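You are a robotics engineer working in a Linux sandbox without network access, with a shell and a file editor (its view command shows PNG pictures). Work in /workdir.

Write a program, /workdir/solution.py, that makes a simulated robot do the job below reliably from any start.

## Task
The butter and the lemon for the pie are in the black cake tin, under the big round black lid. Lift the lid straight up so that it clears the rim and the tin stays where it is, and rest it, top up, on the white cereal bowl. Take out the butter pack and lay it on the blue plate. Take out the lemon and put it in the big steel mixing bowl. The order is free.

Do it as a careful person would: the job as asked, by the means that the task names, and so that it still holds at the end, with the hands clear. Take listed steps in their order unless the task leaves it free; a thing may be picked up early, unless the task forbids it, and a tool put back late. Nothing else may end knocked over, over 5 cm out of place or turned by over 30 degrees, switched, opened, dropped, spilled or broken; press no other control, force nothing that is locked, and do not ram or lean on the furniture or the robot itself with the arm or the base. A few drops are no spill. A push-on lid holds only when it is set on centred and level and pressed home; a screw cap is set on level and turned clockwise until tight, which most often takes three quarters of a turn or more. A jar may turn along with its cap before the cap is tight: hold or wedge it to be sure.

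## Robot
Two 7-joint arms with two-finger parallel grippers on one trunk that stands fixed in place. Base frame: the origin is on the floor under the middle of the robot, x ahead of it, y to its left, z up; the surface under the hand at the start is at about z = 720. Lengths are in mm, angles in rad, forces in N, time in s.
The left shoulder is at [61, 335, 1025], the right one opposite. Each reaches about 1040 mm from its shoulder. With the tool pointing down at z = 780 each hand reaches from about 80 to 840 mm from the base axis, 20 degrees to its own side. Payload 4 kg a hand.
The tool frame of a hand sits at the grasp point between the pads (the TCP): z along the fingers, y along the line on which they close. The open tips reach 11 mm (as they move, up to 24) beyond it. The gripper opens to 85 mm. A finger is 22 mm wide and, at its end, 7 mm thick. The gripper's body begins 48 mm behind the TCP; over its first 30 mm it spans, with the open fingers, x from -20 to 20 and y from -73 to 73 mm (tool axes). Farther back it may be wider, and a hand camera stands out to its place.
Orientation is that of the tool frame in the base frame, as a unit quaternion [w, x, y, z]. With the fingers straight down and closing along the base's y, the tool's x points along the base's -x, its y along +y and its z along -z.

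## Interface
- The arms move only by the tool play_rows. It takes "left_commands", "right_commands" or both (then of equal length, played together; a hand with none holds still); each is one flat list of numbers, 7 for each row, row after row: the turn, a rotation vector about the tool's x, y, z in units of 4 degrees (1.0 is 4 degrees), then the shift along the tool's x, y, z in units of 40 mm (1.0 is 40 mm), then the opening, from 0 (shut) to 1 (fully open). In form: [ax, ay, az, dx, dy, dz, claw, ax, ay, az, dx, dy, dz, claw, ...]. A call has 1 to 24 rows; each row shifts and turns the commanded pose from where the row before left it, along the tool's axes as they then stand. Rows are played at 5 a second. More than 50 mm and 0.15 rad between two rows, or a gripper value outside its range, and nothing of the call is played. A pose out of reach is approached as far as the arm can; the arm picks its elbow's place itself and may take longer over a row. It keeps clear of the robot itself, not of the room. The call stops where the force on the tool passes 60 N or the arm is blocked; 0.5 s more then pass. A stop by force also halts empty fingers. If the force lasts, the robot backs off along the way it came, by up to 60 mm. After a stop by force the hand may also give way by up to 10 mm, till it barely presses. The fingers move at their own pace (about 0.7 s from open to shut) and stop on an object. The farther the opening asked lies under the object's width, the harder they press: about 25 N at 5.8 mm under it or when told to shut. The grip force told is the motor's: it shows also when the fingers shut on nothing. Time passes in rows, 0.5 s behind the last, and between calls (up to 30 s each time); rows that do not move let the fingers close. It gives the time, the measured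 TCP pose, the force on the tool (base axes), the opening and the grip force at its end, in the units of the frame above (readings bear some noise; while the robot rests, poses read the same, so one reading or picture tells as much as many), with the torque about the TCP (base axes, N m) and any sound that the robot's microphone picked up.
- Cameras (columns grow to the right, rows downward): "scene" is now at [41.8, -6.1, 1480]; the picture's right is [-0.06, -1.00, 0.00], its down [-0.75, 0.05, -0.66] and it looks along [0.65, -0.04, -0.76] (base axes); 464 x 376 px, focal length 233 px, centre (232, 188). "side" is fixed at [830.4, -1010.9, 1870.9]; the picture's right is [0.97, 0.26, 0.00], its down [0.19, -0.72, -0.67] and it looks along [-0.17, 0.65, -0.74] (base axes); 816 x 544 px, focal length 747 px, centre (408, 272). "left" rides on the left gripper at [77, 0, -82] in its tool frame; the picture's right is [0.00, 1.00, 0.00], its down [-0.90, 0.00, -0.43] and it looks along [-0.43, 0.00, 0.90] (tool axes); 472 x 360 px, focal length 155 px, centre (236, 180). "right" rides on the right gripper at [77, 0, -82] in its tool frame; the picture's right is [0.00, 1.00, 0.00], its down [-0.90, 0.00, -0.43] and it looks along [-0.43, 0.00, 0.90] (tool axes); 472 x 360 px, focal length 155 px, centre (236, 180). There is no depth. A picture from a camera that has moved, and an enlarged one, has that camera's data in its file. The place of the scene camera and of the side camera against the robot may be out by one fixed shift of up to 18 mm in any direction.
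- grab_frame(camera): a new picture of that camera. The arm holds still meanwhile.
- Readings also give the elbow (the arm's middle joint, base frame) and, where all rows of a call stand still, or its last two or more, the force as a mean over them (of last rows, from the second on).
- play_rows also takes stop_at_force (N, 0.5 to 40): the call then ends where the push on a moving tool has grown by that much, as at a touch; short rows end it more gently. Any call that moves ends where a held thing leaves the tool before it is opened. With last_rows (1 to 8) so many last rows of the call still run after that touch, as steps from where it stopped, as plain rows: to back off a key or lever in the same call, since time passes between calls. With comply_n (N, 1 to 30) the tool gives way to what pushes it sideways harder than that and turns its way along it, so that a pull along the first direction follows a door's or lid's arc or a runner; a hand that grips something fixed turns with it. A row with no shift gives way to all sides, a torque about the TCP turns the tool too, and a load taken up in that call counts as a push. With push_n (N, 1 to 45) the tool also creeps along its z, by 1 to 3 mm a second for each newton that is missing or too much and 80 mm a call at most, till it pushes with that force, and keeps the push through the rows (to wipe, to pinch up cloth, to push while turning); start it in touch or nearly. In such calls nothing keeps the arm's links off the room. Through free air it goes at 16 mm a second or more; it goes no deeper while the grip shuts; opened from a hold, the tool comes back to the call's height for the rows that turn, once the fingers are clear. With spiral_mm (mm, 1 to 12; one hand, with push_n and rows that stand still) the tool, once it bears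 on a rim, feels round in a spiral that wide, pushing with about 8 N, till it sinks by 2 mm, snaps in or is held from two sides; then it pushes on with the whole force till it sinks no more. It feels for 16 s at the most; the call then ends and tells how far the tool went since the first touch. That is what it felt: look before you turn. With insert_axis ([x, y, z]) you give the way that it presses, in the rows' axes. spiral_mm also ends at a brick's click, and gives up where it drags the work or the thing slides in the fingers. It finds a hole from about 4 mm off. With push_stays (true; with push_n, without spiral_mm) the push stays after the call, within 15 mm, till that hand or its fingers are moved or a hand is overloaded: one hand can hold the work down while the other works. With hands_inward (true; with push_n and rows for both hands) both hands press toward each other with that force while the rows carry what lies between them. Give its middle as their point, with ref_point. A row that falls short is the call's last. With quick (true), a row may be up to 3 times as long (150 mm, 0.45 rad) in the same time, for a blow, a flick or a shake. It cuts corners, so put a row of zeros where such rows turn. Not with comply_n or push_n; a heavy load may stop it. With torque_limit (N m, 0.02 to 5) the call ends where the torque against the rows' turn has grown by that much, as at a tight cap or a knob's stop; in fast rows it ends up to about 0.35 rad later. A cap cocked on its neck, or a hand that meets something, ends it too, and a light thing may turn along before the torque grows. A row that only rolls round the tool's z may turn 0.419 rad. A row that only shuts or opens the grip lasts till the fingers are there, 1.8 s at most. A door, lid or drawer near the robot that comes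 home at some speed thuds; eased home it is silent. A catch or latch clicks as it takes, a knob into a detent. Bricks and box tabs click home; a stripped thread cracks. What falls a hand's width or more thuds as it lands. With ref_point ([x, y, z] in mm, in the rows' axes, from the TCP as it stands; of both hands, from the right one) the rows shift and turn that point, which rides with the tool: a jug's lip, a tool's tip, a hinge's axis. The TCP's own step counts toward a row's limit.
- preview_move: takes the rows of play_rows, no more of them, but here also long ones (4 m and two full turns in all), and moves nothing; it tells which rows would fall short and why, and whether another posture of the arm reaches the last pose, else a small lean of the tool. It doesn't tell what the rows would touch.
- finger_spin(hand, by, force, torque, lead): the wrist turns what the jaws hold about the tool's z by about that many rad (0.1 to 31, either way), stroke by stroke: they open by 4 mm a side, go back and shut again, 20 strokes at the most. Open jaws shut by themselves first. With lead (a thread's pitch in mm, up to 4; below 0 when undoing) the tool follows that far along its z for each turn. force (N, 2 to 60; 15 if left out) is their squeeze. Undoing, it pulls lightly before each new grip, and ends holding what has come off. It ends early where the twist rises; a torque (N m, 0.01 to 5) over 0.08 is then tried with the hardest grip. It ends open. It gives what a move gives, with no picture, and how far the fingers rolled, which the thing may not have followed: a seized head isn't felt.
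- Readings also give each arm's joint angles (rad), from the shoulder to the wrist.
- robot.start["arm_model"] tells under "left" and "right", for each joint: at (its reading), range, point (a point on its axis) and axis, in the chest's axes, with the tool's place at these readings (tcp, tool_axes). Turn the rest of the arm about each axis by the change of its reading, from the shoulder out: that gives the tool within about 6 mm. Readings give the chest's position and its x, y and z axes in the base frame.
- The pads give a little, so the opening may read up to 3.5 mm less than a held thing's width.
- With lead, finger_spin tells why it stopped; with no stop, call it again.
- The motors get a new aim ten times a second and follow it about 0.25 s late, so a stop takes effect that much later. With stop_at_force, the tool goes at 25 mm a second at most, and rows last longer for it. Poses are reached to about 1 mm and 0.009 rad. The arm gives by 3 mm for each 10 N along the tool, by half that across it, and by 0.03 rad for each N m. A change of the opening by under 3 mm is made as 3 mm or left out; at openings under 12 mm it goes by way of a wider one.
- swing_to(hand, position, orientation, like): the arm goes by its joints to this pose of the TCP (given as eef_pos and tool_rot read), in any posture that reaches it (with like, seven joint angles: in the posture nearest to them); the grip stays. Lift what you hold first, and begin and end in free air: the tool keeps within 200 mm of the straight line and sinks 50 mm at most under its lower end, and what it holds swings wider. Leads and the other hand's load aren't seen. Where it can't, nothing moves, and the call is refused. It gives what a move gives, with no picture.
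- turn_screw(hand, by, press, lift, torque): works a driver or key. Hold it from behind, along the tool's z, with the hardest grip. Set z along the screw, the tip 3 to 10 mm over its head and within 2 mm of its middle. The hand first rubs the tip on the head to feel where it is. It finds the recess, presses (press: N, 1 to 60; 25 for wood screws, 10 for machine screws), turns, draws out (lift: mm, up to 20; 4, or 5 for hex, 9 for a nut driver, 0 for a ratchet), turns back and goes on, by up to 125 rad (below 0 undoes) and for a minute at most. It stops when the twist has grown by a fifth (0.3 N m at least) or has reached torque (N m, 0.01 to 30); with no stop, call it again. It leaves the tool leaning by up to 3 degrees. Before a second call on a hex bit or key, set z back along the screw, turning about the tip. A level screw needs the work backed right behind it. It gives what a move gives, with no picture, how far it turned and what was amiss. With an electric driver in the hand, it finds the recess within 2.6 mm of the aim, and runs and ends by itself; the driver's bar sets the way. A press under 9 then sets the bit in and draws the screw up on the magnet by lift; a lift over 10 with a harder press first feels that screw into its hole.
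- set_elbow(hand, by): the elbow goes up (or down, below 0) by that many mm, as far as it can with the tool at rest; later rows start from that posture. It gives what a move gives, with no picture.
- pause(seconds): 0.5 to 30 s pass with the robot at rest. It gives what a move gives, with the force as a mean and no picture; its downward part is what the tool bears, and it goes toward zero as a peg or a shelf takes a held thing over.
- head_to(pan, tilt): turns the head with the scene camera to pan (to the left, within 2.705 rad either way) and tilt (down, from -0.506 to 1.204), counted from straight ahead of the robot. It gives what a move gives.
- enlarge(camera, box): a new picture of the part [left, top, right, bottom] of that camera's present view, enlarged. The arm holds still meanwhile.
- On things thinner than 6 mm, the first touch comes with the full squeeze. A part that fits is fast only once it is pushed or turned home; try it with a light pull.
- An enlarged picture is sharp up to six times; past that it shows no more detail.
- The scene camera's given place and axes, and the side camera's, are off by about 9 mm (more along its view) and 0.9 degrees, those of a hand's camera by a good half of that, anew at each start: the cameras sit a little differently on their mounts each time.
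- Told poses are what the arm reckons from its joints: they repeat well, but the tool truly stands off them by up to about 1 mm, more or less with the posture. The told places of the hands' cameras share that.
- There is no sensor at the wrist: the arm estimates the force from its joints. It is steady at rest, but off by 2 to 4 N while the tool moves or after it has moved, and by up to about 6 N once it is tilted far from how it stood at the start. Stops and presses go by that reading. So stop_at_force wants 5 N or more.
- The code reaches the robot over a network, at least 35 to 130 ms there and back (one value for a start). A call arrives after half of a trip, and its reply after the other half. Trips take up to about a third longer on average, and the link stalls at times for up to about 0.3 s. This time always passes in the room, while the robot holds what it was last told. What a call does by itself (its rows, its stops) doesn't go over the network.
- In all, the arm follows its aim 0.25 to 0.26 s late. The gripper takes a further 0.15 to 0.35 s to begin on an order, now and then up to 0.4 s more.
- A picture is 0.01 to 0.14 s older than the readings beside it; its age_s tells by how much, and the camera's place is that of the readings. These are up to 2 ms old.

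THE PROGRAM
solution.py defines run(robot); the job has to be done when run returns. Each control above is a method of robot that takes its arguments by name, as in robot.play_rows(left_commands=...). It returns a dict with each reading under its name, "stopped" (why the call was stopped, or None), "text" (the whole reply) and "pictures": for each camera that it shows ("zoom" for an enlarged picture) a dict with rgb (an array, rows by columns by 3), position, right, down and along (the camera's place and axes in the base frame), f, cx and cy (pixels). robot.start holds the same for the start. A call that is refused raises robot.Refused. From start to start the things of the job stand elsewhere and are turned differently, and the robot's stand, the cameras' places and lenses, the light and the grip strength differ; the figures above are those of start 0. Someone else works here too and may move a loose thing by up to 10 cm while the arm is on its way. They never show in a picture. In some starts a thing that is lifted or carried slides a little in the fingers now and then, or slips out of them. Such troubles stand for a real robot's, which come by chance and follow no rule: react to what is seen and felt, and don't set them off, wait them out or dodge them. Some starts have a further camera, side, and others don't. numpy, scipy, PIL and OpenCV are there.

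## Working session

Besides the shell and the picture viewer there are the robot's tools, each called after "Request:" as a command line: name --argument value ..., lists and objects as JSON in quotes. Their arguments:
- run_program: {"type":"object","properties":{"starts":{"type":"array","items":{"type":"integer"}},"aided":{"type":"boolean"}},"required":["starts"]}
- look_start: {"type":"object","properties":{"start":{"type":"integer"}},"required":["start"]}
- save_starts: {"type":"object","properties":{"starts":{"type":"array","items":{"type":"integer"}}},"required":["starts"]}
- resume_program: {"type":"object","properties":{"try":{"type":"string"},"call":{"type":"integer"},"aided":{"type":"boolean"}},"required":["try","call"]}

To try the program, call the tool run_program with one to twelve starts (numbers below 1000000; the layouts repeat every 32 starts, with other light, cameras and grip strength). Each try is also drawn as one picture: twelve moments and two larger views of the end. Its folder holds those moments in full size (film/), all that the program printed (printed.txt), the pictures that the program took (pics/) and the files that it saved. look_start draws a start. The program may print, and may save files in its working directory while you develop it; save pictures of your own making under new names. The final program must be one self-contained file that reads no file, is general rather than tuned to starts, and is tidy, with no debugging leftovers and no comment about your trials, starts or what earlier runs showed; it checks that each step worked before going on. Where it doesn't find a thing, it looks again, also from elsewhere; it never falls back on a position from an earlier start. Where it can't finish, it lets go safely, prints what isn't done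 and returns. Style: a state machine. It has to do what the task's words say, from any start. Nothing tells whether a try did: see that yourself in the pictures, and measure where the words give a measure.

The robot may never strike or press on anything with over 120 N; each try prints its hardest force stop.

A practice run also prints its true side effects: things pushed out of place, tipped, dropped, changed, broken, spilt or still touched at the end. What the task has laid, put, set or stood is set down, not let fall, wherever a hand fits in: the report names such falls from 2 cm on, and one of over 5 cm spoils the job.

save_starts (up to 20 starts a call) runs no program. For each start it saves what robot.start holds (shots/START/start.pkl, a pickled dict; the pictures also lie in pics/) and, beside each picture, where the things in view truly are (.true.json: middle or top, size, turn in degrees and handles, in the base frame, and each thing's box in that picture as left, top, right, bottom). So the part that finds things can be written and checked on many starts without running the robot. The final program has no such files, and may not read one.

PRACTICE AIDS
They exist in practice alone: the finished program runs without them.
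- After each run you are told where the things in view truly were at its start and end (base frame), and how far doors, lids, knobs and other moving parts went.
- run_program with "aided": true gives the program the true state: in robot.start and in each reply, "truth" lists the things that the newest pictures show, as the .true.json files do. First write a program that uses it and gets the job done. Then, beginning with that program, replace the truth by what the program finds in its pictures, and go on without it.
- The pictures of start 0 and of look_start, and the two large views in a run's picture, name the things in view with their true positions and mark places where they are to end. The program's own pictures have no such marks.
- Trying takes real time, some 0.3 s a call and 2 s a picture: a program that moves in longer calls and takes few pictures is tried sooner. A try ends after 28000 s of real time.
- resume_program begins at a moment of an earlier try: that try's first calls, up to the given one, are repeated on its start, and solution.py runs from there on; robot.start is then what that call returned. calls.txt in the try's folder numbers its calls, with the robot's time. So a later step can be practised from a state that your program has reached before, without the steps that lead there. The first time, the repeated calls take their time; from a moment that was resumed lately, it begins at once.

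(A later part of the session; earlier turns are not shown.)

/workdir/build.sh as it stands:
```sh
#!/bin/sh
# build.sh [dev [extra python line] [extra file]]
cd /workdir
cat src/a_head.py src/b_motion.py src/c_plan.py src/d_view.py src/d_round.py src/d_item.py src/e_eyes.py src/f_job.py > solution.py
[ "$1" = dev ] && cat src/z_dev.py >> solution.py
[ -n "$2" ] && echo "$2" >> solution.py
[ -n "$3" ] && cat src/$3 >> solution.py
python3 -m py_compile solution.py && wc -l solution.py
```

```bash
cd /workdir && cat src/c_plan.py
```

```text
# ---------------------------------------------------------------- shapes and clearance

# A round thing shows circular edges. An edge has a radius, a height over the thing's foot, and gets
# brighter (1) or darker (-1) outward, or either (0). A sighting counts from the least score on.
Round = namedtuple("Round", "name colour radius height least_score edges")
LID = Round("lid", "black", 121.0, 32.0, 0.4, ((120.3, 28.4, 1), (104.5, 31.7, 1), (100.0, 23.5, -1)))
TIN = Round("cake tin", "black", 105.0, 75.0, 0.5, ((105.0, 74.5, 1),))
CEREAL_BOWL = Round("cereal bowl", "white", 75.0, 68.0, 0.56, ((73.0, 68.0, 0),))
PLATE = Round("plate", "blue", 100.0, 20.0, 0.4, ((99.3, 20.0, 0),))
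STEEL_BOWL = Round("steel bowl", "steel", 130.0, 125.0, 0.42, ((129.5, 125.0, 0), (124.0, 120.0, 0)))
TIN_TOP, CEREAL_BOWL_TOP = TABLE + 75.0, TABLE + 68.0
FLOOR = TABLE + 4.0                                     # inside the tin and the steel bowl
PLATE_FLOOR = TABLE + 6.0
LID_FLOOR = 23.5                                        # over its underside
INSIDE = {TIN: ((95.0, FLOOR), (100.0, TIN_TOP)),       # radii at heights
          STEEL_BOWL: ((56.0, FLOOR), (71.0, TABLE + 19), (82.0, TABLE + 32), (96.0, TABLE + 54),
                       (109.0, TABLE + 80), (118.0, TABLE + 103), (124.0, TABLE + 125))}
CAMERA_IN_TOOL = np.array([77.0, 0.0, -82.0])


def tip_length(gap):
    """How far the finger tips reach beyond the TCP."""
    return np.sqrt(57.0 ** 2 - (gap / 2 - 5.2) ** 2) - 32.1


def hand_points(gap):
    """Points on the outline of the hand, in the tool frame."""
    h, tip = gap / 2, tip_length(gap)
    bars = (  # half width in x, then the two ends as (y, z)
        (11, (h, tip), (h, tip - 38)), (11, (h + 7.5, tip), (h + 7.5, tip - 38)),
        (8, (h + 13.5, tip - 7), (h + 13.5, tip - 40)), (15, (h + 16, tip - 42), (h + 32.5, tip - 47)),
        (15, (h + 32.5, tip - 47), (62 + gap / 9, tip - 100)), (20, (h + 8, tip - 45), (13, -78)),
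        (15, (0, -50), (22, -50)), (15, (42, -80), (38, -103)))
    points = [(x, side * y, z) for half, a, b in bars for y, z in np.linspace(a, b, 6)
              for x in (-half, 0, half) for side in (-1, 1)]
    points += [(*(37.5 * unit(angle)), z) for angle in deg(np.arange(0, 360, 22.5)) for z in range(-103, -240, -12)]
    points += itertools.product((-54,), (-18, 0, 18), (-84, -96, -108, -120))
    points += itertools.product((63, 97), (-14, 14), (-84, -115))
    points += itertools.product((77,), (-48, 0, 48), (-144, -167))
    return np.array(points, float)


def placed(points, pose):
    return pose[:3] + points @ axes(pose).T


def corner_distance(a, b):
    """Signed distance from a convex corner, given the distances from its two faces."""
    return np.hypot(np.maximum(a, 0), np.maximum(b, 0)) + np.minimum(np.maximum(a, b), 0)


def solid(thing, at):
    """A function that gives the distance of points from a round thing standing at a place."""
    return lambda p: corner_distance(np.hypot(*(p[:, :2] - at[:2]).T) - thing.radius, p[:, 2] - at[2] - thing.height)


def hollow(vessel, at):
    """A function that gives the distance of points from the wall of a vessel that they reach into."""
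    radii, heights = np.array(INSIDE[vessel]).T
    slope = np.gradient(radii, heights)

    def gap(p):
        r = np.hypot(*(p[:, :2] - at[:2]).T)
        to_wall = (np.interp(p[:, 2], heights, radii) - r) / np.hypot(1, np.interp(p[:, 2], heights, slope))
        return np.minimum(corner_distance(to_wall, p[:, 2] - heights[-1]), p[:, 2] - heights[0])
    return gap


def clearance(points, obstacles):
    return min([points[:, 2].min() - TABLE] + [obstacle(points).min() for obstacle in obstacles])


def view_pose(hand, target, away, yaw=None, least_lean=0):
    """The most upright pose within reach from which the hand's camera sees the target, clear of the fingers."""
    outward = bearing(target - SHOULDER[hand])
    yaw = hand_yaw(hand, PARK[hand][3] if yaw is None else yaw)
    in_tool = CAMERA_IN_TOOL + away * np.array([-0.1, 0.0, 1.0])
    for lean in deg(np.arange(least_lean, 56, 4)):
        pose = pose_with(target, in_tool, yaw, lean * unit(outward))
        pose[2] = max(pose[2], TRAVEL_Z)
        if arm_stretch(hand, pose) < ARM_SPAN[1] - 20:
            break
    return within_reach(hand, pose)


# ---------------------------------------------------------------- planning: the lid

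CRADLE_LEAN = deg(40)
# Stances of the two hands: the TCPs' height over the lid's underside, and their distance from its axis.
HOVER = (150.0, 144.0)
READY = (29.5, 144.0)       # beside the lid, in line with the next
UNDER = (-7.5, 113.0)       # tips under its edge, clear of the tin
RAISING = ((18.0, 113.0), (40.0, 97.0))     # up past the rim, then closing in
WEDGED = (-15.5, 100.5)     # the lid sits between fingers and knuckles
SQUEEZED = (-15.5, 97.0)    # as commanded, so that the arms press a little
LOOSE = (-18.0, 105.0)      # just off the lid
CARRY_Z = TABLE + 170.0     # of the lid's underside


def cradle(at, turn, stance):
    """Both hands' poses about a lid whose underside is centred at a point."""
    poses = {}
    for hand, yaw in (("left", deg(270) + turn), ("right", deg(90) + turn)):
        inward = unit(yaw)
        poses[hand] = np.array([*(at[:2] - stance[1] * inward), at[2] + stance[0], yaw, *(CRADLE_LEAN * inward)])
    return poses


def cradle_options(places, stances, obstacles):
    """Places for the lid (the first given is preferred) and turns of the hands about it, the best first."""
    points = hand_points(FULL_GAP)
    options = []
    for at, turn in itertools.product(places, deg(np.arange(-60, 76, 3))):
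        poses = [item for stance in (READY, *stances) for item in cradle(at, turn, stance).items()]
        room = min(clearance(placed(points, pose), obstacles) for _, pose in poses)
        poses += cradle(at_height(at, CARRY_Z), turn, READY).items()
        reach = min(reach_margin(*item) for item in poses)
        if room > 2 and reach > 0:
            merit = min(room, 12) + min(reach, 30) / 8 - 8 * abs(turn) - 0.6 * distance(at, places[0])
            options.append((merit, at, turn))
    if not options:
        raise Trouble("the two hands cannot both get to the lid's place")
    return [option[1:] for option in sorted(options, key=lambda option: -option[0])]


def cradle_path(starts, goals, step, bulge=0.0):
    """Paths from one cradle to another that keep the hands opposite; they may bulge away from the robot."""
    def state(poses):
        left, right = poses["left"], poses["right"]
        return np.array([*(left[:3] + right[:3]) / 2, left[3] - deg(270), distance(left, right) / 2])

    def poses(s):
        return cradle(s[:3], s[3], (0.0, s[4]))

    first, way = state(starts), state(goals) - state(starts)
    rows = max((norm(way[:3]) + abs(way[4]) + 150 * abs(way[3]) + 1.5 * bulge) / step, abs(way[3]) / 0.1)
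    offset = {hand: starts[hand] - poses(first)[hand] for hand in HANDS}
    return {hand: [poses(first + s * way + [bulge * np.sin(np.pi * s), 0, 0, 0, 0])[hand] + (1 - s) * offset[hand]
                   for s in eased(1.5 * rows)] for hand in HANDS}


# ---------------------------------------------------------------- planning: lemon and butter

# A size is (length, width, height). Depths are how far below the item's top the finger tips may go.
Item = namedtuple("Item", "name colour goal hand size corner_radius depths lean")
LEMON = Item("lemon", "yellow", STEEL_BOWL, "right", (86.0, 58.0, 57.0), 28.0, (42.5, 37.5, 32.5), 0.0)
BUTTER = Item("butter", "blue", PLATE, "left", (100.0, 62.0, 40.0), 2.0, (31.0, 25.0, 21.0, 17.0, 13.0, 10.0), deg(20))
# The columns of a turn run along the size. A tumbled butter pack is one that shows no print from above.
Lying = namedtuple("Lying", "item centre turn size tumbled", defaults=[False])
Grasp = namedtuple("Grasp", "before pose gap firm lying")
FIRM_DEPTH = 25.0
APPROACH = 45.0         # the hand's last way to an item, with the fingers astride it
BUTTER_PINCH = 4.3      # under its width; more dents it, and with less the jaws drive on to reach the opening


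def item_solid(lying):
    """A function that gives the distance of points from the lemon or the butter."""
    radius = lying.item.corner_radius

    def gap(p):
        q = np.abs((p - lying.centre) @ lying.turn) - np.array(lying.size) / 2 + radius
        return norm(np.maximum(q, 0), axis=1) + np.minimum(q.max(axis=1), 0) - radius
    return gap


def ways_up(lying):
    """The item with its axes renamed, for each way that it could be set down; the flattest come first."""
    ways = []
    for order, sign in itertools.product(itertools.permutations(range(3)), (1, -1)):
        size = tuple(lying.size[k] for k in order)
        across, up = lying.turn[:, order[1]], sign * lying.turn[:, order[2]]
        if size[1] < FULL_GAP and abs(across[2]) < 0.8 and up[2] > -0.2:
            ways.append(lying._replace(turn=np.column_stack([np.cross(across, up), across, up]), size=size))
    return sorted(ways, key=lambda way: (way.size[2], -way.turn[2, 2]))


def grips(lying):
    """Ways to take the item across its width, so that it can be set down level: a merit, a pose and a depth."""
    item, (length, width, height) = lying.item, lying.size
    skews, rolls = ((0, -15, 15), (0, -20, 20, -40, 40)) if item is LEMON else ((0,), (0,))
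    upper_part = lying.turn[2, 0] * length / 4
    for flip, skew, roll, lean in itertools.product((0, np.pi), deg(skews), deg(rolls), deg(np.arange(-40, 61, 10))):
        tool = lying.turn @ axes([0, 0, 0, flip + skew, *(lean * unit(flip + skew) + [0, roll])])
        pose = pose_from_axes(item.hand, lying.centre, tool)
        merit = -(6 * abs(lean - item.lean) + 8 * abs(skew) + 20 * abs(roll) + 0.5 * abs(pose[3] - MIDDLE_YAW[item.hand])
                  + 20 * max(np.hypot(*pose[4:]) - deg(30), 0))
        for shift, depth in itertools.product((0, -7, 7), item.depths):
            offset = (upper_part + shift) * lying.turn[:, 0] + (depth - height / 2 - tip_length(width)) * tool[:, 2]
            yield merit + 0.35 * depth - 0.3 * abs(shift), raised(pose, 1, offset), depth


def plan_grasp(lying, obstacles):
    """The best grasp across the item's width that leaves the hand clear of the obstacles; or None."""
    hand, width = lying.item.hand, lying.size[1]
    closed = hand_points(width)
    opened = {gap: hand_points(gap) for gap in {min(width + extra, FULL_GAP) for extra in (9, 14, 22)}}
    best, best_merit = None, -np.inf
    for merit, pose, depth in sorted(grips(lying), key=lambda grip: -grip[0]):
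        if merit + 20 < best_merit:
            break
        across = axes(pose)[:, 1]
        before = raised(pose, APPROACH / np.hypot(*across[:2]), UP - across[2] * across)
        if min(reach_margin(hand, pose), reach_margin(hand, raised(before, 25))) < 0:
            continue
        closed_room = clearance(placed(closed, pose), obstacles)
        for gap, points in opened.items():
            room = min(closed_room, clearance(np.vstack([placed(points, pose), placed(points, before)]), obstacles))
            for_room = 4 * min(room, 2.5) + min(room, 6) + min(gap - width, 16) / 4       # 20 at the most
            if room > -1 and merit + for_room > best_merit:
                best, best_merit = Grasp(before, pose, gap, depth >= FIRM_DEPTH, lying), merit + for_room
    return best


def held_point(grasp):
    """The middle of the held item in the tool frame."""
    return axes(grasp.pose).T @ (grasp.lying.centre - grasp.pose[:3])


def plan_laying(grasp, at, obstacles):
    """The pose that lays the held item level on the surface at a point; or None."""
    hand = grasp.lying.item.hand
    level = pose_from_axes(hand, at, grasp.lying.turn.T @ axes(grasp.pose))
    centre = at + UP * grasp.lying.size[2] / 2
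    outward = unit(bearing(at - SHOULDER[hand]))
    points = hand_points(grasp.gap)
    options = []
    for turn, tip_over, short in itertools.product(deg(np.arange(-180, 180, 10)), deg((0, 6, 12)), (0, 15, 30)):
        lean = about_z(turn)[:2, :2] @ level[4:] + tip_over * outward
        yaw = hand_yaw(hand, level[3] + turn)
        pose = pose_with(centre - short * np.array([*outward, 0]), held_point(grasp), yaw, lean)
        if min(reach_margin(hand, pose), reach_margin(hand, raised(pose, 50))) < 0:
            continue
        room = clearance(placed(points, pose)[points[:, 2] < -20], obstacles)
        if room > 2:
            merit = (min(room, 20) + 10 * lean @ outward + 2 * unit(yaw) @ outward - 100 * tip_over - 0.5 * short)
            options.append((merit, pose))
    return max(options, key=lambda option: option[0])[1] if options else None


def plan_bowl(grasp, bowl):
    """The pose that brings the held lemon lowest into the steel bowl, with the hand clear of the wall; or None."""
    hand, size = grasp.lying.item.hand, grasp.lying.size
    wall = hollow(STEEL_BOWL, bowl)
    outward = bearing(bowl - SHOULDER[hand])
    outline = hand_points(size[1] + 8)
    section = np.insert(unit(deg(np.arange(0, 360, 15))).T, 1, 0, axis=1) * size / 2
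    peel = held_point(grasp) + section @ grasp.lying.turn.T @ axes(grasp.pose)
    options = []
    for lean, offset in itertools.product(deg(np.arange(10, 58, 2.0)), np.arange(-92, 45, 4)):
        centre = np.array([*(bowl[:2] + offset * unit(outward)), 0.0])
        pose = pose_with(centre, held_point(grasp), hand_yaw(hand, outward), lean * unit(outward))
        body, fruit = placed(outline, pose), placed(peel, pose)
        low, high = FLOOR + 20, TABLE + 170
        while high - low > 1:
            z = (low + high) / 2
            clear = wall(body + z * UP).min() > 2 and wall(fruit + z * UP).min() > 0
            low, high = (low, z) if clear else (z, high)
        if reach_margin(hand, raised(pose, high)) >= 0:
            room = wall(body + high * UP).min()
            options.append((-high + 0.4 * min(room, 20) - 0.04 * abs(offset) - 3 * lean, raised(pose, high)))
    return max(options, key=lambda option: option[0])[1] if options else None
```

```bash
cd /workdir && cat src/d_view.py src/d_round.py src/d_item.py src/e_eyes.py
```

```text
# ---------------------------------------------------------------- pictures

class View:
    """A picture and its camera. The mount is the camera's error: a shift and a turn, in its own axes."""

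    def __init__(self, camera, picture, mount):
        self.camera, self.mount = camera, mount
        self.rgb = np.asarray(picture["rgb"], np.float32)
        self.white = np.percentile(self.rgb.mean(axis=-1), 93)
        self.told_origin = np.array(picture["position"], float)
        self.told_axes = np.column_stack([picture[name] for name in ("right", "down", "along")]).astype(float)
        self.focal, self.centre = picture["f"], np.array([picture["cx"], picture["cy"]]) - 0.5

    def frame(self):
        return (self.told_origin + self.told_axes @ self.mount[:3],
                self.told_axes @ Rotation.from_rotvec(self.mount[3:]).as_matrix())

    def project(self, points):
        origin, turn = self.frame()
        seen = (points - origin) @ turn
        return self.centre + self.focal * seen[..., :2] / np.maximum(seen[..., 2:], 1.0)

    def on_level(self, pixels, z):
        """Where the rays through the pixels meet the level z."""
        origin, turn = self.frame()
        rays = np.column_stack([(pixels - self.centre) / self.focal, np.ones(len(pixels))]) @ turn.T
        return origin + rays * ((z - origin[2]) / np.minimum(rays[:, 2], -0.05))[:, None]

    def mm_per_pixel(self, points):
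        origin, turn = self.frame()
        return np.maximum((points - origin) @ turn[:, 2], 40.0) / self.focal

    def sample(self, points, blur=0.5):
        """The colours at a grid of points, and which of the points lie in the picture."""
        pixels = self.project(points).astype(np.float32)
        inside = ((pixels > 1) & (pixels < np.array(self.rgb.shape[1::-1]) - 2)).all(axis=-1)
        rgb = cv2.GaussianBlur(self.rgb, (0, 0), blur)
        return cv2.remap(rgb, pixels[..., 0], pixels[..., 1], cv2.INTER_LINEAR, borderMode=cv2.BORDER_REPLICATE), inside

    def likeness(self, colour, rgb):
        """How well each pixel suits a colour, from 0 to 1."""
        red, green, blue = np.moveaxis(rgb, -1, 0)
        if colour == "blue":
            return np.clip(((blue - red) / (blue + red + 30) - 0.1) / 0.14, 0, 1)
        if colour == "yellow":
            level = np.minimum(red, 1.25 * green)
            return np.clip(((level - blue) / (level + blue + 16) - 0.35) / 0.2, 0, 1)
        level = rgb.mean(axis=-1) / self.white
        shade = {"black": (0.8 - level) / 0.3, "white": (level - 0.35) / 0.25, "steel": 1.0}[colour]
        saturation = np.ptp(rgb, axis=-1) / (rgb.max(axis=-1) + 25)
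        return np.clip(shade, 0, 1) * np.clip((0.45 - saturation) / 0.2, 0, 1)


# ---------------------------------------------------------------- finding round things

GRID = 2.5
SIZES = (0.96, 1.0, 1.04)       # a camera that is not calibrated may show a thing too small or too large
SPOKES = deg(np.arange(0, 360, 3))
OUTWARD = np.column_stack([*unit(SPOKES), 0 * SPOKES])
# A sighting's lift is how much higher than assumed the thing seems to stand, going by its size.
Sighting = namedtuple("Sighting", "view thing at lift pixels score")


def ring_map(view, thing, edge, middle, reach):
    """Places about the middle, and for each how round the picture is there and how well its colour suits."""
    radius, height, _ = edge
    border, half = int(max(SIZES) * radius / GRID) + 4, int(reach / GRID)
    steps = GRID * np.arange(-half - border, half + border + 1)
    grid = middle + level_grid(steps, steps, height)
    rgb, inside = view.sample(grid, max(0.5, 0.5 * GRID / view.mm_per_pixel(middle)))
    along_x, along_y = np.gradient(cv2.GaussianBlur(np.log(rgb + 25), (0, 0), 0.7), axis=(0, 1))
    slope = along_x + 1j * along_y
    grain = inside * (slope ** 2).sum(axis=-1) / ((np.abs(slope) ** 2).sum(axis=-1) + 0.0005)
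    steps = GRID * np.arange(-border, border + 1)
    offset = steps[:, None] + 1j * steps[None, :]
    rings = [np.exp(-0.5 * ((np.abs(offset) - size * radius) / GRID) ** 2 - 2j * np.angle(offset)) for size in SIZES]

    def average(image, weights):
        def summed(values, factors):
            return signal.fftconvolve(values, factors / np.abs(weights).sum(), mode="valid").real
        return summed(image, weights) / np.maximum(summed(inside, np.abs(weights)), 0.7)

    return (grid[border:-border, border:-border] - height * UP,
            np.max([average(grain, ring) for ring in rings], axis=0),
            average(inside * view.likeness(thing.colour, rgb), 1.0 * (np.abs(offset) < 0.9 * radius)))


def trace(view, at, edge, window):
    """The pixels of an edge, sought within a window about its expected place."""
    radius, height, shade = edge
    steps = np.linspace(-window, window, 41)
    points = at + height * UP + (radius + steps[:, None]) * OUTWARD[:, None]
    rgb, inside = view.sample(points)
    rgb = ndimage.gaussian_filter(rgb, (0.7, 1, 0), mode=("wrap", "nearest", "nearest"))
    around, across = np.gradient(rgb, radius * SPOKES, steps, axis=(0, 1))
    strength = shade * across.mean(axis=-1) if shade else np.sqrt((across ** 2).mean(axis=-1))
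    peak = np.argmax(strength * np.exp(-0.5 * (steps / window) ** 2), axis=1)
    found = np.arange(len(SPOKES)), peak
    clear = (inside[found] & (np.abs(steps[peak]) < window) & (strength[found] * view.mm_per_pixel(points[found]) > 0.8)
             & (strength[found] ** 2 > 4 * (around[found] ** 2).mean(axis=-1)))
    return view.project(points[found][clear])


def edge_errors(view, thing, at, pixels):
    """How many pixels each traced point lies off its edge, if the thing stands at that place."""
    errors = []
    for (radius, height, _), traced in zip(thing.edges, pixels):
        points = view.on_level(traced, at[2] + height)
        errors.append((np.hypot(*(points - at)[:, :2].T) - radius) / view.mm_per_pixel(points))
    return np.concatenate(errors)


def roundness(view, at, edge):
    """How well the picture's lines run along an edge: 1 all the way round, 0 by chance."""
    ring = at + edge[1] * UP + edge[0] * OUTWARD
    probes = np.stack([OUTWARD, -OUTWARD, np.cross(UP, OUTWARD), np.cross(OUTWARD, UP)])
    pixels = max(1.8 / view.mm_per_pixel(ring.mean(axis=0)), 1.0)       # between opposite probes
    rgb, inside = view.sample(ring + 0.5 * pixels * view.mm_per_pixel(ring)[:, None] * probes, 0.7 * pixels)
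    across, around = ((rgb[0::2] - rgb[1::2]) ** 2).mean(axis=-1)
    return (inside[0] * (across - around) / (across + around + 1)).mean() / max(inside[0].mean(), 0.7)


def fit_round(view, thing, guess, colour):
    """Fit a thing to its edges, starting from a guessed place."""
    top = thing.height * UP
    at, shift, pixel = guess, np.zeros(3), view.mm_per_pixel(guess + top)
    # A calibrated hand camera shows what stands on the table in its true size.
    free = np.array([1, 1, thing is LID or view.camera == "scene" or not view.mount.any()])
    for window in pixel + thing.radius * np.array([0.075, 0.05, 0.025, 0.017]):
        pixels = [trace(view, at, edge, window) for edge in thing.edges]
        shift = least_squares(lambda s: np.append(edge_errors(view, thing, guess + free * s, pixels), s / 20), shift,
                              loss="cauchy", f_scale=0.12 * window / pixel).x
        at = guess + free * shift
    score = np.mean([roundness(view, at, edge) for edge in thing.edges]) * min(0.2 + 1.3 * colour, 1)
    on_level = view.on_level(view.project(at + top)[None], guess[2] + thing.height)[0] - top
    return Sighting(view, thing, on_level, at[2] - guess[2], pixels, score)


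def find_round(view, thing, middle, reach, others=(), leniency=0.0):
    """The best sighting of a thing within reach of the middle and on its level, clear of the others; or None."""
    maps = [ring_map(view, thing, edge, middle, reach) for edge in thing.edges]
    places, _, colour = maps[0]
    scores = np.mean([ring_scores for _, ring_scores, _ in maps], axis=0) * (0.2 + colour)
    for other, at in others:
        scores[norm((places - at)[..., :2], axis=-1) < 0.7 * (thing.radius + other.radius)] = -1
    sightings = []
    for _ in range(4):
        best = np.unravel_index(np.argmax(scores), scores.shape)
        if scores[best] > 0.05:
            sightings.append(fit_round(view, thing, places[best], colour[best]))
        scores[norm(places - places[best], axis=-1) < 10] = -1
    plausible = [s for s in sightings if s.score > thing.least_score - leniency
                 and abs(s.lift) < 10 + 0.06 * norm(s.at - view.told_origin)]
    return max(plausible, key=lambda sighting: sighting.score, default=None)


def adjust_mounts(sightings):
    """Adjust the cameras' mounts till the sightings agree. Gives the things' places and the worst misfit in mm."""
    mounts = {s.view.camera: s.view.mount for s in sightings}
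    places = {s.thing: s.at.copy() for s in sightings}
    spread = np.concatenate([np.repeat((12.0, 0.011) if camera == "scene" else (4.0, 0.007), 3) for camera in mounts])

    def errors(values):
        for mount, value in zip(mounts.values(), (values[:len(spread)] * spread).reshape(-1, 6)):
            mount[:] = value
        for at, value in zip(places.values(), values[len(spread):].reshape(-1, 2)):
            at[:2] = value
        found = [edge_errors(s.view, s.thing, places[s.thing], s.pixels) for s in sightings]
        # Only the lid's edges are sharp enough to go by their size.
        return [e if s.thing is LID else e - e.mean() for s, e in zip(sightings, found)]

    values = least_squares(lambda v: np.append(0.15 * np.arcsinh(np.concatenate(errors(v))), v[:len(spread)]),
                           np.concatenate([0 * spread] + [at[:2] for at in places.values()])).x
    return places, max(np.median(np.abs(e)) * s.view.mm_per_pixel(s.at) for s, e in zip(sightings, errors(values)))


# ---------------------------------------------------------------- finding the lemon and the butter

COMPASS = unit(deg(np.arange(0, 360, 10)))


def skin(item):
    """Points on the item's surface, about its middle."""
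    if item is BUTTER:
        return np.array(list(itertools.product((-0.49, 0.49), repeat=3))) * item.size
    around, along = (a.ravel() for a in np.meshgrid(deg(np.arange(0, 360, 15)), deg(np.arange(-90, 91, 10))))
    return np.column_stack([0.47 * np.sin(along), *(0.5 * np.cos(along) * unit(around))]) * item.size


def overhang(view, hull, points):
    """By how many pixels the points stand out beyond an outline, in each direction."""
    return (view.project(points) @ COMPASS).max(axis=-2) - (hull @ COMPASS).max(axis=0) - 0.5


def fit_item(view, item, hull, floor):
    """Fit the item, lying on a level, to a blob's outline. Gives the misfit in mm and how it lies."""
    z, points = floor + item.size[2] / 2, skin(item)
    flat = view.on_level(hull, z)[:, :2]

    def errors(v):
        return overhang(view, hull, np.array([v[0], v[1], z]) + points @ about_z(v[2]).T)

    guesses = [np.array([*(flat.min(axis=0) + flat.max(axis=0)) / 2, yaw]) for yaw in deg(np.arange(0, 180, 15))]
    guess = min(guesses, key=lambda v: np.abs(errors(v)).sum())
    x, y, yaw = least_squares(errors, guess, loss="soft_l1", f_scale=0.7, x_scale=[1, 1, 0.03]).x
    lying = Lying(item, np.array([x, y, z]), about_z(yaw), item.size)
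    return np.abs(errors([x, y, yaw])).mean() * view.mm_per_pixel(lying.centre), lying


def fit_tumbled(seen, floor):
    """Fit the butter, at any tilt but on its floor, to pairs of a view and an outline. Gives how it lies, or None."""
    corners = skin(BUTTER)

    def errors(v):
        points = v[:3] + Rotation.from_rotvec(v[3:] / 50).apply(corners)
        beyond = np.concatenate([overhang(view, hull, points) * view.mm_per_pixel(v[:3]) for view, hull in seen])
        # A part of the pack may be hidden, so it counts less if the model stands out.
        return np.append(np.where(beyond > 0, 2 * np.arcsinh(beyond / 2), beyond), 3 * (points[:, 2].min() - floor))

    def upon_floor(turn):
        z = floor - turn.apply(corners)[:, 2].min()
        middles = [view.on_level(np.array([hull.min(axis=0), hull.max(axis=0)]), z) for view, hull in seen]
        return np.append(np.mean(middles, axis=(0, 1)), 50 * turn.as_rotvec())

    angles = itertools.product(range(0, 91, 30), range(0, 91, 15), range(0, 360, 20))
    guesses = sorted(map(upon_floor, Rotation.from_euler("xyz", list(angles), degrees=True)),
                     key=lambda v: np.square(errors(v)).sum())
    fit = min((least_squares(errors, guess, max_nfev=40) for guess in guesses[:12]), key=lambda fit: fit.cost)
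    lying = Lying(BUTTER, fit.x[:3], Rotation.from_rotvec(fit.x[3:] / 50).as_matrix(), BUTTER.size, tumbled=True)
    return lying if np.abs(fit.fun).mean() < 3.0 else None


def outlines(mask, join):
    """The convex outlines of a mask's blobs; patches that lie within so many pixels of a point count as one."""
    mask = ndimage.binary_opening(mask, np.ones((2, 2)))
    blobs, count = ndimage.label(ndimage.distance_transform_edt(~mask) <= join)
    for blob in range(1, count + 1):
        pixels = np.argwhere(mask & (blobs == blob))[:, ::-1].astype(np.float32)
        if len(pixels) > 30:
            yield cv2.convexHull(pixels)[:, 0]


def blobs(view, item, floor, allowed):
    """The outlines of those blobs among the allowed pixels that have the item's colour and about its size."""
    likeness = allowed * view.likeness(item.colour, cv2.GaussianBlur(view.rgb, (0, 0), 0.8))
    join = 15.0 * view.focal / (view.told_origin[2] - floor) if item is BUTTER else 1.0     # across its print
    for least in (0.5, 0.95):       # the stricter one leaves out reflections
        for hull in outlines(likeness > least, join):
            if 2000 < cv2.contourArea(view.on_level(hull, floor + 25)[:, :2].astype(np.float32)) < 20000:
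                yield hull


def find_item(view, item, floor, allowed):
    """How the item lies flat on a level, if a blob has its shape; or None."""
    fits = [fit_item(view, item, hull, floor) for hull in blobs(view, item, floor, allowed)]
    misfit, lying = min(fits, key=lambda fit: fit[0], default=(np.inf, None))
    return lying if misfit < 6.0 else None


def disc_mask(view, centre, radius):
    """The pixels that look through a level disc."""
    rows, columns = np.indices(view.rgb.shape[:2])
    points = view.on_level(np.column_stack([columns.ravel(), rows.ravel()]), centre[2])
    return (np.hypot(*(points - centre)[:, :2].T) < radius).reshape(rows.shape)


def yellow_in_bowl(view, at):
    """Whether the lemon's yellow shows in the steel bowl, which stands at that place."""
    steps = np.arange(-120.0, 121.0, 1.5)
    offsets = level_grid(steps, steps, STEEL_BOWL.height)
    rgb, inside = view.sample(at + offsets)
    inside &= norm(offsets[..., :2], axis=-1) < STEEL_BOWL.radius - 15
    return 1.5 ** 2 * (inside & (view.likeness("yellow", rgb) > 0.5)).sum() > 550.0


# Once the butter has been seen lying flat, its print tells it from the plate and shows how it is tilted.
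FACE_STEP = 1.5
FACE = level_grid(np.arange(-48, 49, FACE_STEP), np.arange(-28.5, 29, FACE_STEP), 20.0)     # the butter's top


def read_print(view, lying):
    """What the picture shows on the top of a butter pack that lies so. The print is clearest in red."""
    pixels = view.project(lying.centre + FACE @ lying.turn.T)
    return ndimage.map_coordinates(view.rgb[..., 0], (pixels[..., 1], pixels[..., 0]), order=1, mode="nearest")


def pattern(red, blur):
    """The print's details, apart from the light on it."""
    details = ndimage.gaussian_filter(red, blur / FACE_STEP) - ndimage.gaussian_filter(red, 10 / FACE_STEP)
    return details.ravel() / (norm(details) + 1e-6)


def fit_print(view, known, guess, floor):
    """Shift and turn the butter, over its floor, till its known print shows. Gives the likeness and how it lies."""
    def moved(v):
        return guess._replace(centre=guess.centre + v[:3], turn=Rotation.from_rotvec(v[3:] / 50).as_matrix() @ guess.turn)

    def errors(v):
        lying = moved(v)
        sunk = max(floor - lying.centre[2] + np.abs(lying.turn[2]) @ lying.size / 2, 0)
        return np.concatenate([pattern(read_print(view, lying), blur) - wanted, v / 400, [sunk / 40]])

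    def slopes(v):
        return np.column_stack([(errors(v + step) - errors(v - step)) / 0.6 for step in 0.3 * np.eye(6)])

    change = np.zeros(6)
    for blur in (3.0, 1.2):
        wanted = pattern(known, blur)
        fit = least_squares(errors, change, slopes, max_nfev=20)
        change = fit.x
    return 1 - fit.cost, moved(change)


def find_print(view, known, near, reach):
    """How the butter lies within reach of a point on its floor, level or not, if its print shows; or None."""
    def bright_marks(red):
        return cv2.morphologyEx(np.log(red + 10), cv2.MORPH_TOPHAT, np.ones((9, 9), np.uint8))

    steps = np.arange(-reach - 50, reach + 50, 2 * FACE_STEP)
    coarse = bright_marks(cv2.GaussianBlur(known, (0, 0), 1.5)[::2, ::2])
    guesses = []
    for turn in map(about_z, deg(np.arange(0, 360, 12))):
        grid = near + level_grid(steps, steps, 44.0) @ turn.T
        red = view.sample(grid, max(0.5, 2 / view.mm_per_pixel(near)))[0][..., 0]
        scores = cv2.matchTemplate(bright_marks(red), coarse, cv2.TM_CCOEFF_NORMED)
        best = np.unravel_index(np.argmax(scores), scores.shape)
        guesses.append((scores[best], Lying(BUTTER, grid[best] - turn @ FACE[0, 0], turn, BUTTER.size)))
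    guesses.sort(key=lambda guess: -guess[0])
    likeness, lying = max((fit_print(view, known, guess, near[2]) for _, guess in guesses[:3]), key=lambda fit: fit[0])
    return lying if likeness > 0.7 else None
class Eyes:
    """Takes pictures, with the cameras' mounts as far as they are known."""

    TABLE_MIDDLE = np.array([620.0, 30.0, TABLE])
    HEAD_POSES = ((0.0, 0.95), (-0.4, 0.85), (0.35, 0.85))
    LOOKOUTS = (("right", 450, -250), ("left", 500, 100), ("right", 780, -180), ("left", 700, 180))

    def __init__(self, robot, arms):
        self.robot, self.arms = robot, arms
        self.mounts = {camera: np.zeros(6) for camera in ("scene", *HANDS)}
        self.has_head = "head pan, tilt" in robot.start     # else the scene camera is fixed in the room
        self.head_pose = self.whole = None

    def grab(self, camera):
        return View(camera, self.robot.grab_frame(camera=camera)["pictures"][camera], self.mounts[camera])

    def from_hands(self, *hands):
        self.arms.pause(0.5)
        return [self.grab(hand) for hand in hands]

    def from_scene(self, middle=TABLE_MIDDLE, reach=520.0, head_pose=HEAD_POSES[0]):
        """An enlarged picture of what lies within reach of the middle."""
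        if head_pose != self.head_pose:
            if self.has_head:
                self.robot.head_to(pan=head_pose[0], tilt=head_pose[1])
            self.arms.pause(0.5)
            self.head_pose, self.whole = head_pose, self.grab("scene")
        size, target = np.array(self.whole.rgb.shape[1::-1]), middle + 50 * UP
        half = size / 2 * min(2 * reach / self.whole.mm_per_pixel(target) / size[1], 1)
        centre = np.clip(self.whole.project(target), half, size - half)
        box = np.round([*(centre - half), *(centre + half)]).astype(int).tolist()
        return View("scene", self.robot.enlarge(camera="scene", box=box)["pictures"]["zoom"], self.mounts["scene"])

    def from_hand_at(self, hand, pose):
        """A picture from a hand that is parked before and after."""
        self.arms.move({hand: pose})
        view, = self.from_hands(hand)
        self.arms.park([hand])
        return view

    def over_table(self):
        """Pictures of the table from more and more places. The hands are empty and parked."""
        yield self.from_scene()
        for head_pose in self.HEAD_POSES[1:None if self.has_head else 2]:
            yield self.from_scene(reach=800.0, head_pose=head_pose)
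        for hand, x, y in self.LOOKOUTS:
            yield self.from_hand_at(hand, view_pose(hand, np.array([x, y, TABLE]), 400))
```

```bash
cd /workdir && cat src/z_dev.py src/z_drop.py; cat t_pr.py; ls runs | tail -30; cat v/pr.txt | tail -30
```

```text
# development logging only
import pickle as _pk
_log = open("dev.txt", "w")
def _say(*a):
    print(*a, file=_log); _log.flush()
def _r(v): return np.round(v, 1).tolist()
_fr = find_round
def find_round(view, thing, *a, **k):
    s = _fr(view, thing, *a, **k)
    _say("   find", view.camera, thing.name, s and (_r(s.at), round(float(s.lift), 1), round(float(s.score), 2)))
    return s
def _ly(s): return s and (_r(s.centre), round(float(np.degrees(bearing(s.turn[:, 0])))), np.round(s.turn[:, 2], 2).tolist(), s.size[1])
_fi = find_item
def find_item(view, item, *a):
    s = _fi(view, item, *a)
    _say("   item", view.camera, item.name, _ly(s))
    return s
_fp, _ftp, _lk = find_print, fit_print, []
def fit_print(*a):
    r = _ftp(*a); _lk.append(round(float(r[0]), 2)); return r
def find_print(view, *a):
    _lk.clear(); s = _fp(view, *a)
    _say("   print", view.camera, max(_lk), _ly(s))
    return s
_ft = fit_tumbled
def fit_tumbled(seen, floor):
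    s = _ft(seen, floor)
    _say("   tumbled", len(seen), floor, s and (_r(s.centre), np.round(s.turn.T, 2).tolist()))
    return s
_pg = plan_grasp
def plan_grasp(lying, obstacles):
    g = _pg(lying, obstacles)
    _say("   grasp", lying.size, g and (_r(g.pose[:3]), _r(np.degrees(g.pose[3:])), g.gap, g.firm, _r(held_point(g))))
    return g
def _grab(self, camera):
    r = self.robot.grab_frame(camera=camera)
    for t in r.get("truth") or []:
        if t["name"] in ("butter pack", "lemon") and camera != "scene" and _job and _job[0].item and _job[0].item.name in t["name"]:
            _say("   TRUE", r["pictures"][camera].get("file", ""), {k: v for k, v in t.items() if k not in ("box",)})
    return View(camera, r["pictures"][camera], self.mounts[camera])
Eyes.grab = _grab
_job, _ji = [], Job.__init__
def _init(self, robot):
    _ji(self, robot); _job[:] = [self]
Job.__init__ = _init
_am = adjust_mounts
def adjust_mounts(s):
    p, m = _am(s)
    _say("   misfit %.2f" % m, {t.name: _r(v) for t, v in p.items()})
    _pk.dump({x.view.camera: x.view.mount for x in s}, open("mounts.pkl", "wb"))
    return p, m
_fo = Arms.follow
def _follow(self, paths, **o):
    ok = _fo(self, paths, **o)
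    if not ok or o or len(list(paths.values())[0]) == 2:
        _say("   follow", ok, o, [(h, _r(self.pose(h)[:3]), _r(self.pose(h)[:3] - p[-1][:3]), _r(self.now[h + "_ft_force"]), self.gap(h), self.squeeze(h)) for h, p in paths.items()], self.now["stopped"])
    return ok
Arms.follow = _follow
def _wrap(cls, n):
    f = getattr(cls, n)
    def g(self, *a):
        arms = getattr(self, "arms", self)
        _say(n, "t=%.0f" % arms.now["time_s"])
        r = f(self, *a)
        if n in ("carry_over", "swing", "lay_lid"): _say("   joints", [np.round(arms.now[h + "_joint angles"], 1).tolist() for h in HANDS])
        if r is not None and not callable(r): _say("   ->", n, r if not isinstance(r, np.ndarray) else _r(r))
        return r
    g.__name__ = n
    setattr(cls, n, g)
for _n in "survey calibrate take_lid lay_lid leave_lid return_lid carry_over see_lid holds_lid seek_item take_item shift_item put_item leave_item let_go shows_in_goal".split(): _wrap(Job, _n)
for _n in ("swing", "feasible"): _wrap(Arms, _n)

# fault injection: let the item go in mid-air on its natural way
MOST_TRIES, MOST_TROUBLES = max(DROPS.values()) + 4, 40
_left = dict(DROPS)
_rng = None
_mog = Job.move_over_goal
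def _drop(self):
    global _rng
    if _rng is None:
        _rng = np.random.default_rng(int(abs(self.place[TIN][0] * 1000)) + SEED)
    item, hand = self.item, self.item.hand
    if _left.get(item.name, 0) <= 0:
        return _mog(self)
    _left[item.name] -= 1
    at = self.place[item.goal]
    pose = self.plan_setting_down(self.grasp)
    if self.support_at(self.grasp.lying.centre) is not TIN or self.grasp.lying.tumbled:
        first = pose.copy(); first[:3] = at_height(self.place[TIN], TRAVEL_Z); first[3] = hand_yaw(hand, 0.0); first[4:] = np.hypot(*pose[4:]) * unit(0.0)
        if item is BUTTER:
            level = pose_from_axes(hand, at, self.grasp.lying.turn.T @ axes(self.grasp.pose))
            first[4:] = about_z(-level[3])[:2, :2] @ level[4:]
        self.arms.move({hand: first})
    path = straight_paths(self.arms.poses(), {hand: within_reach(hand, at_height(pose, self.arms.pose(hand)[2]))}, 45.0)[hand]
    path = path[:25]
    k = int(_rng.integers(ROWS[0], min(ROWS[1], len(path) - 1)))
    rows = np.array(self.arms.commands({hand: path})[hand + "_commands"]).reshape(-1, 7)
    rows[k:, 6] = 1.0
    rows = rows[:k + 5]
    self.arms.opening[hand] = FULL_GAP
    self.arms.now = self.arms.robot.play_rows(**{hand + "_commands": rows.ravel().tolist()})
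    _say("INJECTED drop in row", k, "of", len(path) - 1, "hand", _r(self.arms.pose(hand)[:3]))
    raise Trouble("injected drop")
Job.move_over_goal = _drop
exec(open('t_fix.py').read().split("if __name__")[0])
from multiprocessing import Pool
_fit=fit_print; LAST=[]
def fit_print(*a):
    r=_fit(*a); LAST.append(r[0]); return r
def job(run):
    k=int(run.split('start')[1]); P=layout(k); out=[]
    mounts=pickle.load(open(run+'/mounts.pkl','rb')); known=None
    fs=sorted(glob.glob(run+'/pics/*_left.png')+glob.glob(run+'/pics/*_zoom.png'))
    for f in fs:
        if int(os.path.basename(f)[:3])<110: continue
        cam=f[:-4].split('_')[-1].replace('zoom','scene'); v=View(cam,picture(f),mounts[cam])
        s=None
        if cam=='left' and distance(v.told_origin,P[TIN])<170:
            s=find_item(v,BUTTER,FLOOR,disc_mask(v,at_height(P[TIN],TIN_TOP),105))
        if known is None:
            if s: known=read_print(v,s)
            continue
        LAST.clear()
        if s:
            p=find_print(v,known,at_height(P[TIN],FLOOR),100)
            out.append(('tin',f[5:].replace('/pics',''),round(max(LAST),2),p and np.round(p.centre-s.centre,1).tolist(),p and round(np.degrees(np.arccos(p.turn[2,2])),1),round(v.told_origin[2])))
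        else:
            p=find_print(v,known,at_height(P[PLATE],PLATE_FLOOR),60)
            out.append((cam,f[5:].replace('/pics',''),round(max(LAST),2),p and np.round(p.centre-P[PLATE],1).tolist(),p and round(np.degrees(np.arccos(p.turn[2,2])),1),shows_in_goal(v,BUTTER,P[PLATE])))
    return out
if __name__=='__main__':
  runs=[r for r in sorted(glob.glob('runs/03[1267]_*')+glob.glob('runs/054_*')) if os.path.exists(r+'/mounts.pkl') and not r.endswith('t79')]
  with Pool(2) as p: res=sum(p.map(job,runs),[])
  for kind in ('tin','left','scene'):
    print(kind)
    for x in res:
        if x[0]==kind and (x[3] or x[5] or x[2]>0.5): print('   ',*x[1:])
    print('  others max',max([0]+[x[2] for x in res if x[0]==kind and not (x[3] or x[5])]))
037_start66
037_start74
037_start79
037_start90
037_start95
039_start74
044_start79
045_start79
046_start79
047_start79
048_start79
049_start79
050_start79
051_start79
052_start52
053_start35
054_start107
054_start132
054_start141
054_start151
054_start155
054_start74
054_start79
054_start95
055_start141
055_start79
056_start132
056_start141
056_start74
056_start79
    036_start88/204_zoom.png 0.96 [4.0, 3.3, 27.0] 0.2 True
    037_start107/128_zoom.png 0.54 None None False
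    037_start107/158_zoom.png 0.87 [-1.8, 2.2, 26.4] 0.6 True
    037_start107/159_zoom.png 0.92 [-2.7, 2.0, 27.1] 0.9 True
    037_start107/171_zoom.png 0.87 [-2.0, 2.1, 26.5] 0.7 True
    037_start107/172_zoom.png 0.92 [-2.8, 2.0, 27.2] 0.9 True
    037_start107/184_zoom.png 0.87 [-1.9, 2.2, 26.4] 0.7 True
    037_start107/185_zoom.png 0.92 [-2.9, 2.0, 27.3] 0.9 True
    037_start107/197_zoom.png 0.87 [-1.9, 2.2, 26.4] 0.7 True
    037_start107/198_zoom.png 0.92 [-2.9, 2.0, 27.3] 0.9 True
    037_start66/182_zoom.png 0.93 [0.3, 2.9, 27.9] 1.4 True
    037_start66/184_zoom.png 0.95 [-1.8, 2.3, 30.7] 1.5 True
    037_start90/181_zoom.png 0.84 [-5.8, 0.4, 31.6] 0.8 False
    037_start90/183_zoom.png 0.85 [-11.4, -2.3, 37.2] 1.7 True
    054_start107/167_zoom.png 0.51 None None False
    054_start107/182_zoom.png 0.9 [1.9, -3.1, 26.7] 1.4 True
    054_start107/184_zoom.png 0.92 [1.5, -3.2, 26.8] 1.2 True
    054_start132/182_zoom.png 0.93 [-5.5, 2.3, 26.9] 0.5 True
    054_start132/184_zoom.png 0.93 [-10.2, -0.1, 31.5] 0.9 True
    054_start141/184_zoom.png 0.78 [-10.3, -3.7, 34.1] 1.8 False
    054_start141/186_zoom.png 0.87 [-5.5, -0.6, 29.0] 0.7 True
    054_start151/181_zoom.png 0.9 [-4.8, 2.8, 26.6] 1.2 False
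    054_start151/183_zoom.png 0.95 [-3.8, 2.6, 26.1] 0.4 True
    054_start155/181_zoom.png 0.89 [0.9, -1.5, 26.6] 0.8 False
    054_start155/183_zoom.png 0.96 [-1.2, -2.6, 28.8] 0.2 True
    054_start74/184_zoom.png 0.9 [3.9, -2.1, 27.1] 0.4 False
    054_start74/186_zoom.png 0.98 [5.1, -4.8, 29.6] 0.3 True
    054_start95/185_zoom.png 0.86 [-6.7, -1.0, 30.9] 1.5 False
    054_start95/187_zoom.png 0.91 [-7.3, -0.6, 30.7] 0.3 True
  others max 0.59
```

```bash
cd /workdir && ./build.sh && sed -i 's/shows_in_goal(v,BUTTER,P\[PLATE\])/False/' t_pr.py && cat t_fix.py | head -30 && time timeout 560 python3 t_pr.py > v/pr2.txt; wc -l v/pr.txt v/pr2.txt; grep -n "others max\|^tin\|^left\|^scene" v/pr.txt v/pr2.txt
```

```text
1479 solution.py
exec(open('src_all.py').read())
import pickle,sys,re
LAY={}
def layout(k):
    t={}
    for f in glob.glob('shots/%d/pics/*.true.json'%(k%32)):
        for x in json.load(open(f))['things']: t[x['name']]=x
    return {th:np.array([*t[n]['centre'][:2],TABLE]) for th,n in TN.items() if n in t and th is not LID}|{TIN:np.array([*t['pail lid']['centre'][:2],TABLE])}
if __name__=='__main__':
  res={}
  for run in sorted(glob.glob('runs/03[126]_*')):
    if run.endswith('56'): continue
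    k=int(run.split('start')[1]); P=layout(k)
    mounts=pickle.load(open(run+'/mounts.pkl','rb'))
    fs=sorted(glob.glob(run+'/pics/*_left.png')+glob.glob(run+'/pics/*_right.png'))
    for f in fs:
        if int(os.path.basename(f)[:3])<95: continue
        cam=f[:-4].split('_')[-1]; v=View(cam,picture(f),mounts[cam])
        for th in (TIN,STEEL_BOWL if cam=='right' else PLATE):
            if distance(v.told_origin,P[th])>330: continue
            s=find_round(v,th,P[th]+[7,-9,0],130,[(o,a) for o,a in P.items() if o is not th])
            res.setdefault(th.name,[]).append((round(distance(s.at,P[th]),1),round(float(s.score),2),f[5:].replace('/pics','')) if s else None)
  for n,r in res.items():
    ok=sorted(x for x in r if x); print(n,len(r),'found',len(ok),'median',ok[len(ok)//2][0],'least score',min(x[1] for x in ok)); print('   ',ok[-7:])
  167 v/pr.txt
  131 v/pr2.txt
  298 total
v/pr.txt:1:tin
v/pr.txt:56:  others max 0
v/pr.txt:57:left
v/pr.txt:113:  others max 0.54
v/pr.txt:114:scene
v/pr.txt:167:  others max 0.59
v/pr2.txt:1:tin
v/pr2.txt:56:  others max 0
v/pr2.txt:57:left
v/pr2.txt:81:  others max 0.54
v/pr2.txt:82:scene
v/pr2.txt:131:  others max 0.44
real	3m10.160s
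user	6m11.583s
sys	0m0.806s
```

```bash
cd /workdir && python3 - <<'E'
import re
def load(p):
    d={};k=None
    for l in open(p):
        if not l.startswith(' '): k=l.strip(); continue
        w=l.split()
        if w[0]=='others': continue
        d[k,w[0]]=' '.join(w[1:])
    return d
a,b=load('v/pr.txt'),load('v/pr2.txt')
for k in sorted(set(a)|set(b)):
    x,y=a.get(k),b.get(k)
    fx=x and 'None None' not in x; fy=y and 'None None' not in y
    if bool(fx)!=bool(fy) or (fx and abs(float(x.split()[0])-float(y.split()[0]))>0.04): print(k,x,'|',y)
print(sum('None None' not in v for v in a.values()), sum('None None' not in v for v in b.values()))
E
```

```text
123 123
```

```bash
cd /workdir && ls runs/056_start141 runs/056_start141/film; cat runs/056_start141/printed.txt; grep -n -i "block" runs/056_start141/dev.txt; grep -n -i "refus\|can't\|cannot" runs/056_start132/printed.txt
```

```text
runs/056_start141:
calls.txt
dev.txt
film
film.png
mounts.pkl
pics
printed.txt
solution.py

runs/056_start141/film:
00_0s.png
01_17s.png
02_48s.png
03_75s.png
04_106s.png
05_146s.png
06_172s.png
07_217s.png
08_271s.png
09_338s.png
10_421s.png
11_514s.png
put_item: injected drop
put_item: injected drop
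put_item: injected drop
put_item: injected drop
put_item: a hand did not get to its place: stopped in row 6 (left hand): the arm was blocked (forearm on something outside); the commanded pose is now the measured one
Done.
282:   follow False {} [('left', [737.7, 387.8, 918.6], [-4.8, -13.5, -1.4], [-0.6, -2.3, -1.4], 60.4, 10.7)] stopped in row 6 (left hand): the arm was blocked (forearm on something outside); the commanded pose is now the measured one
```

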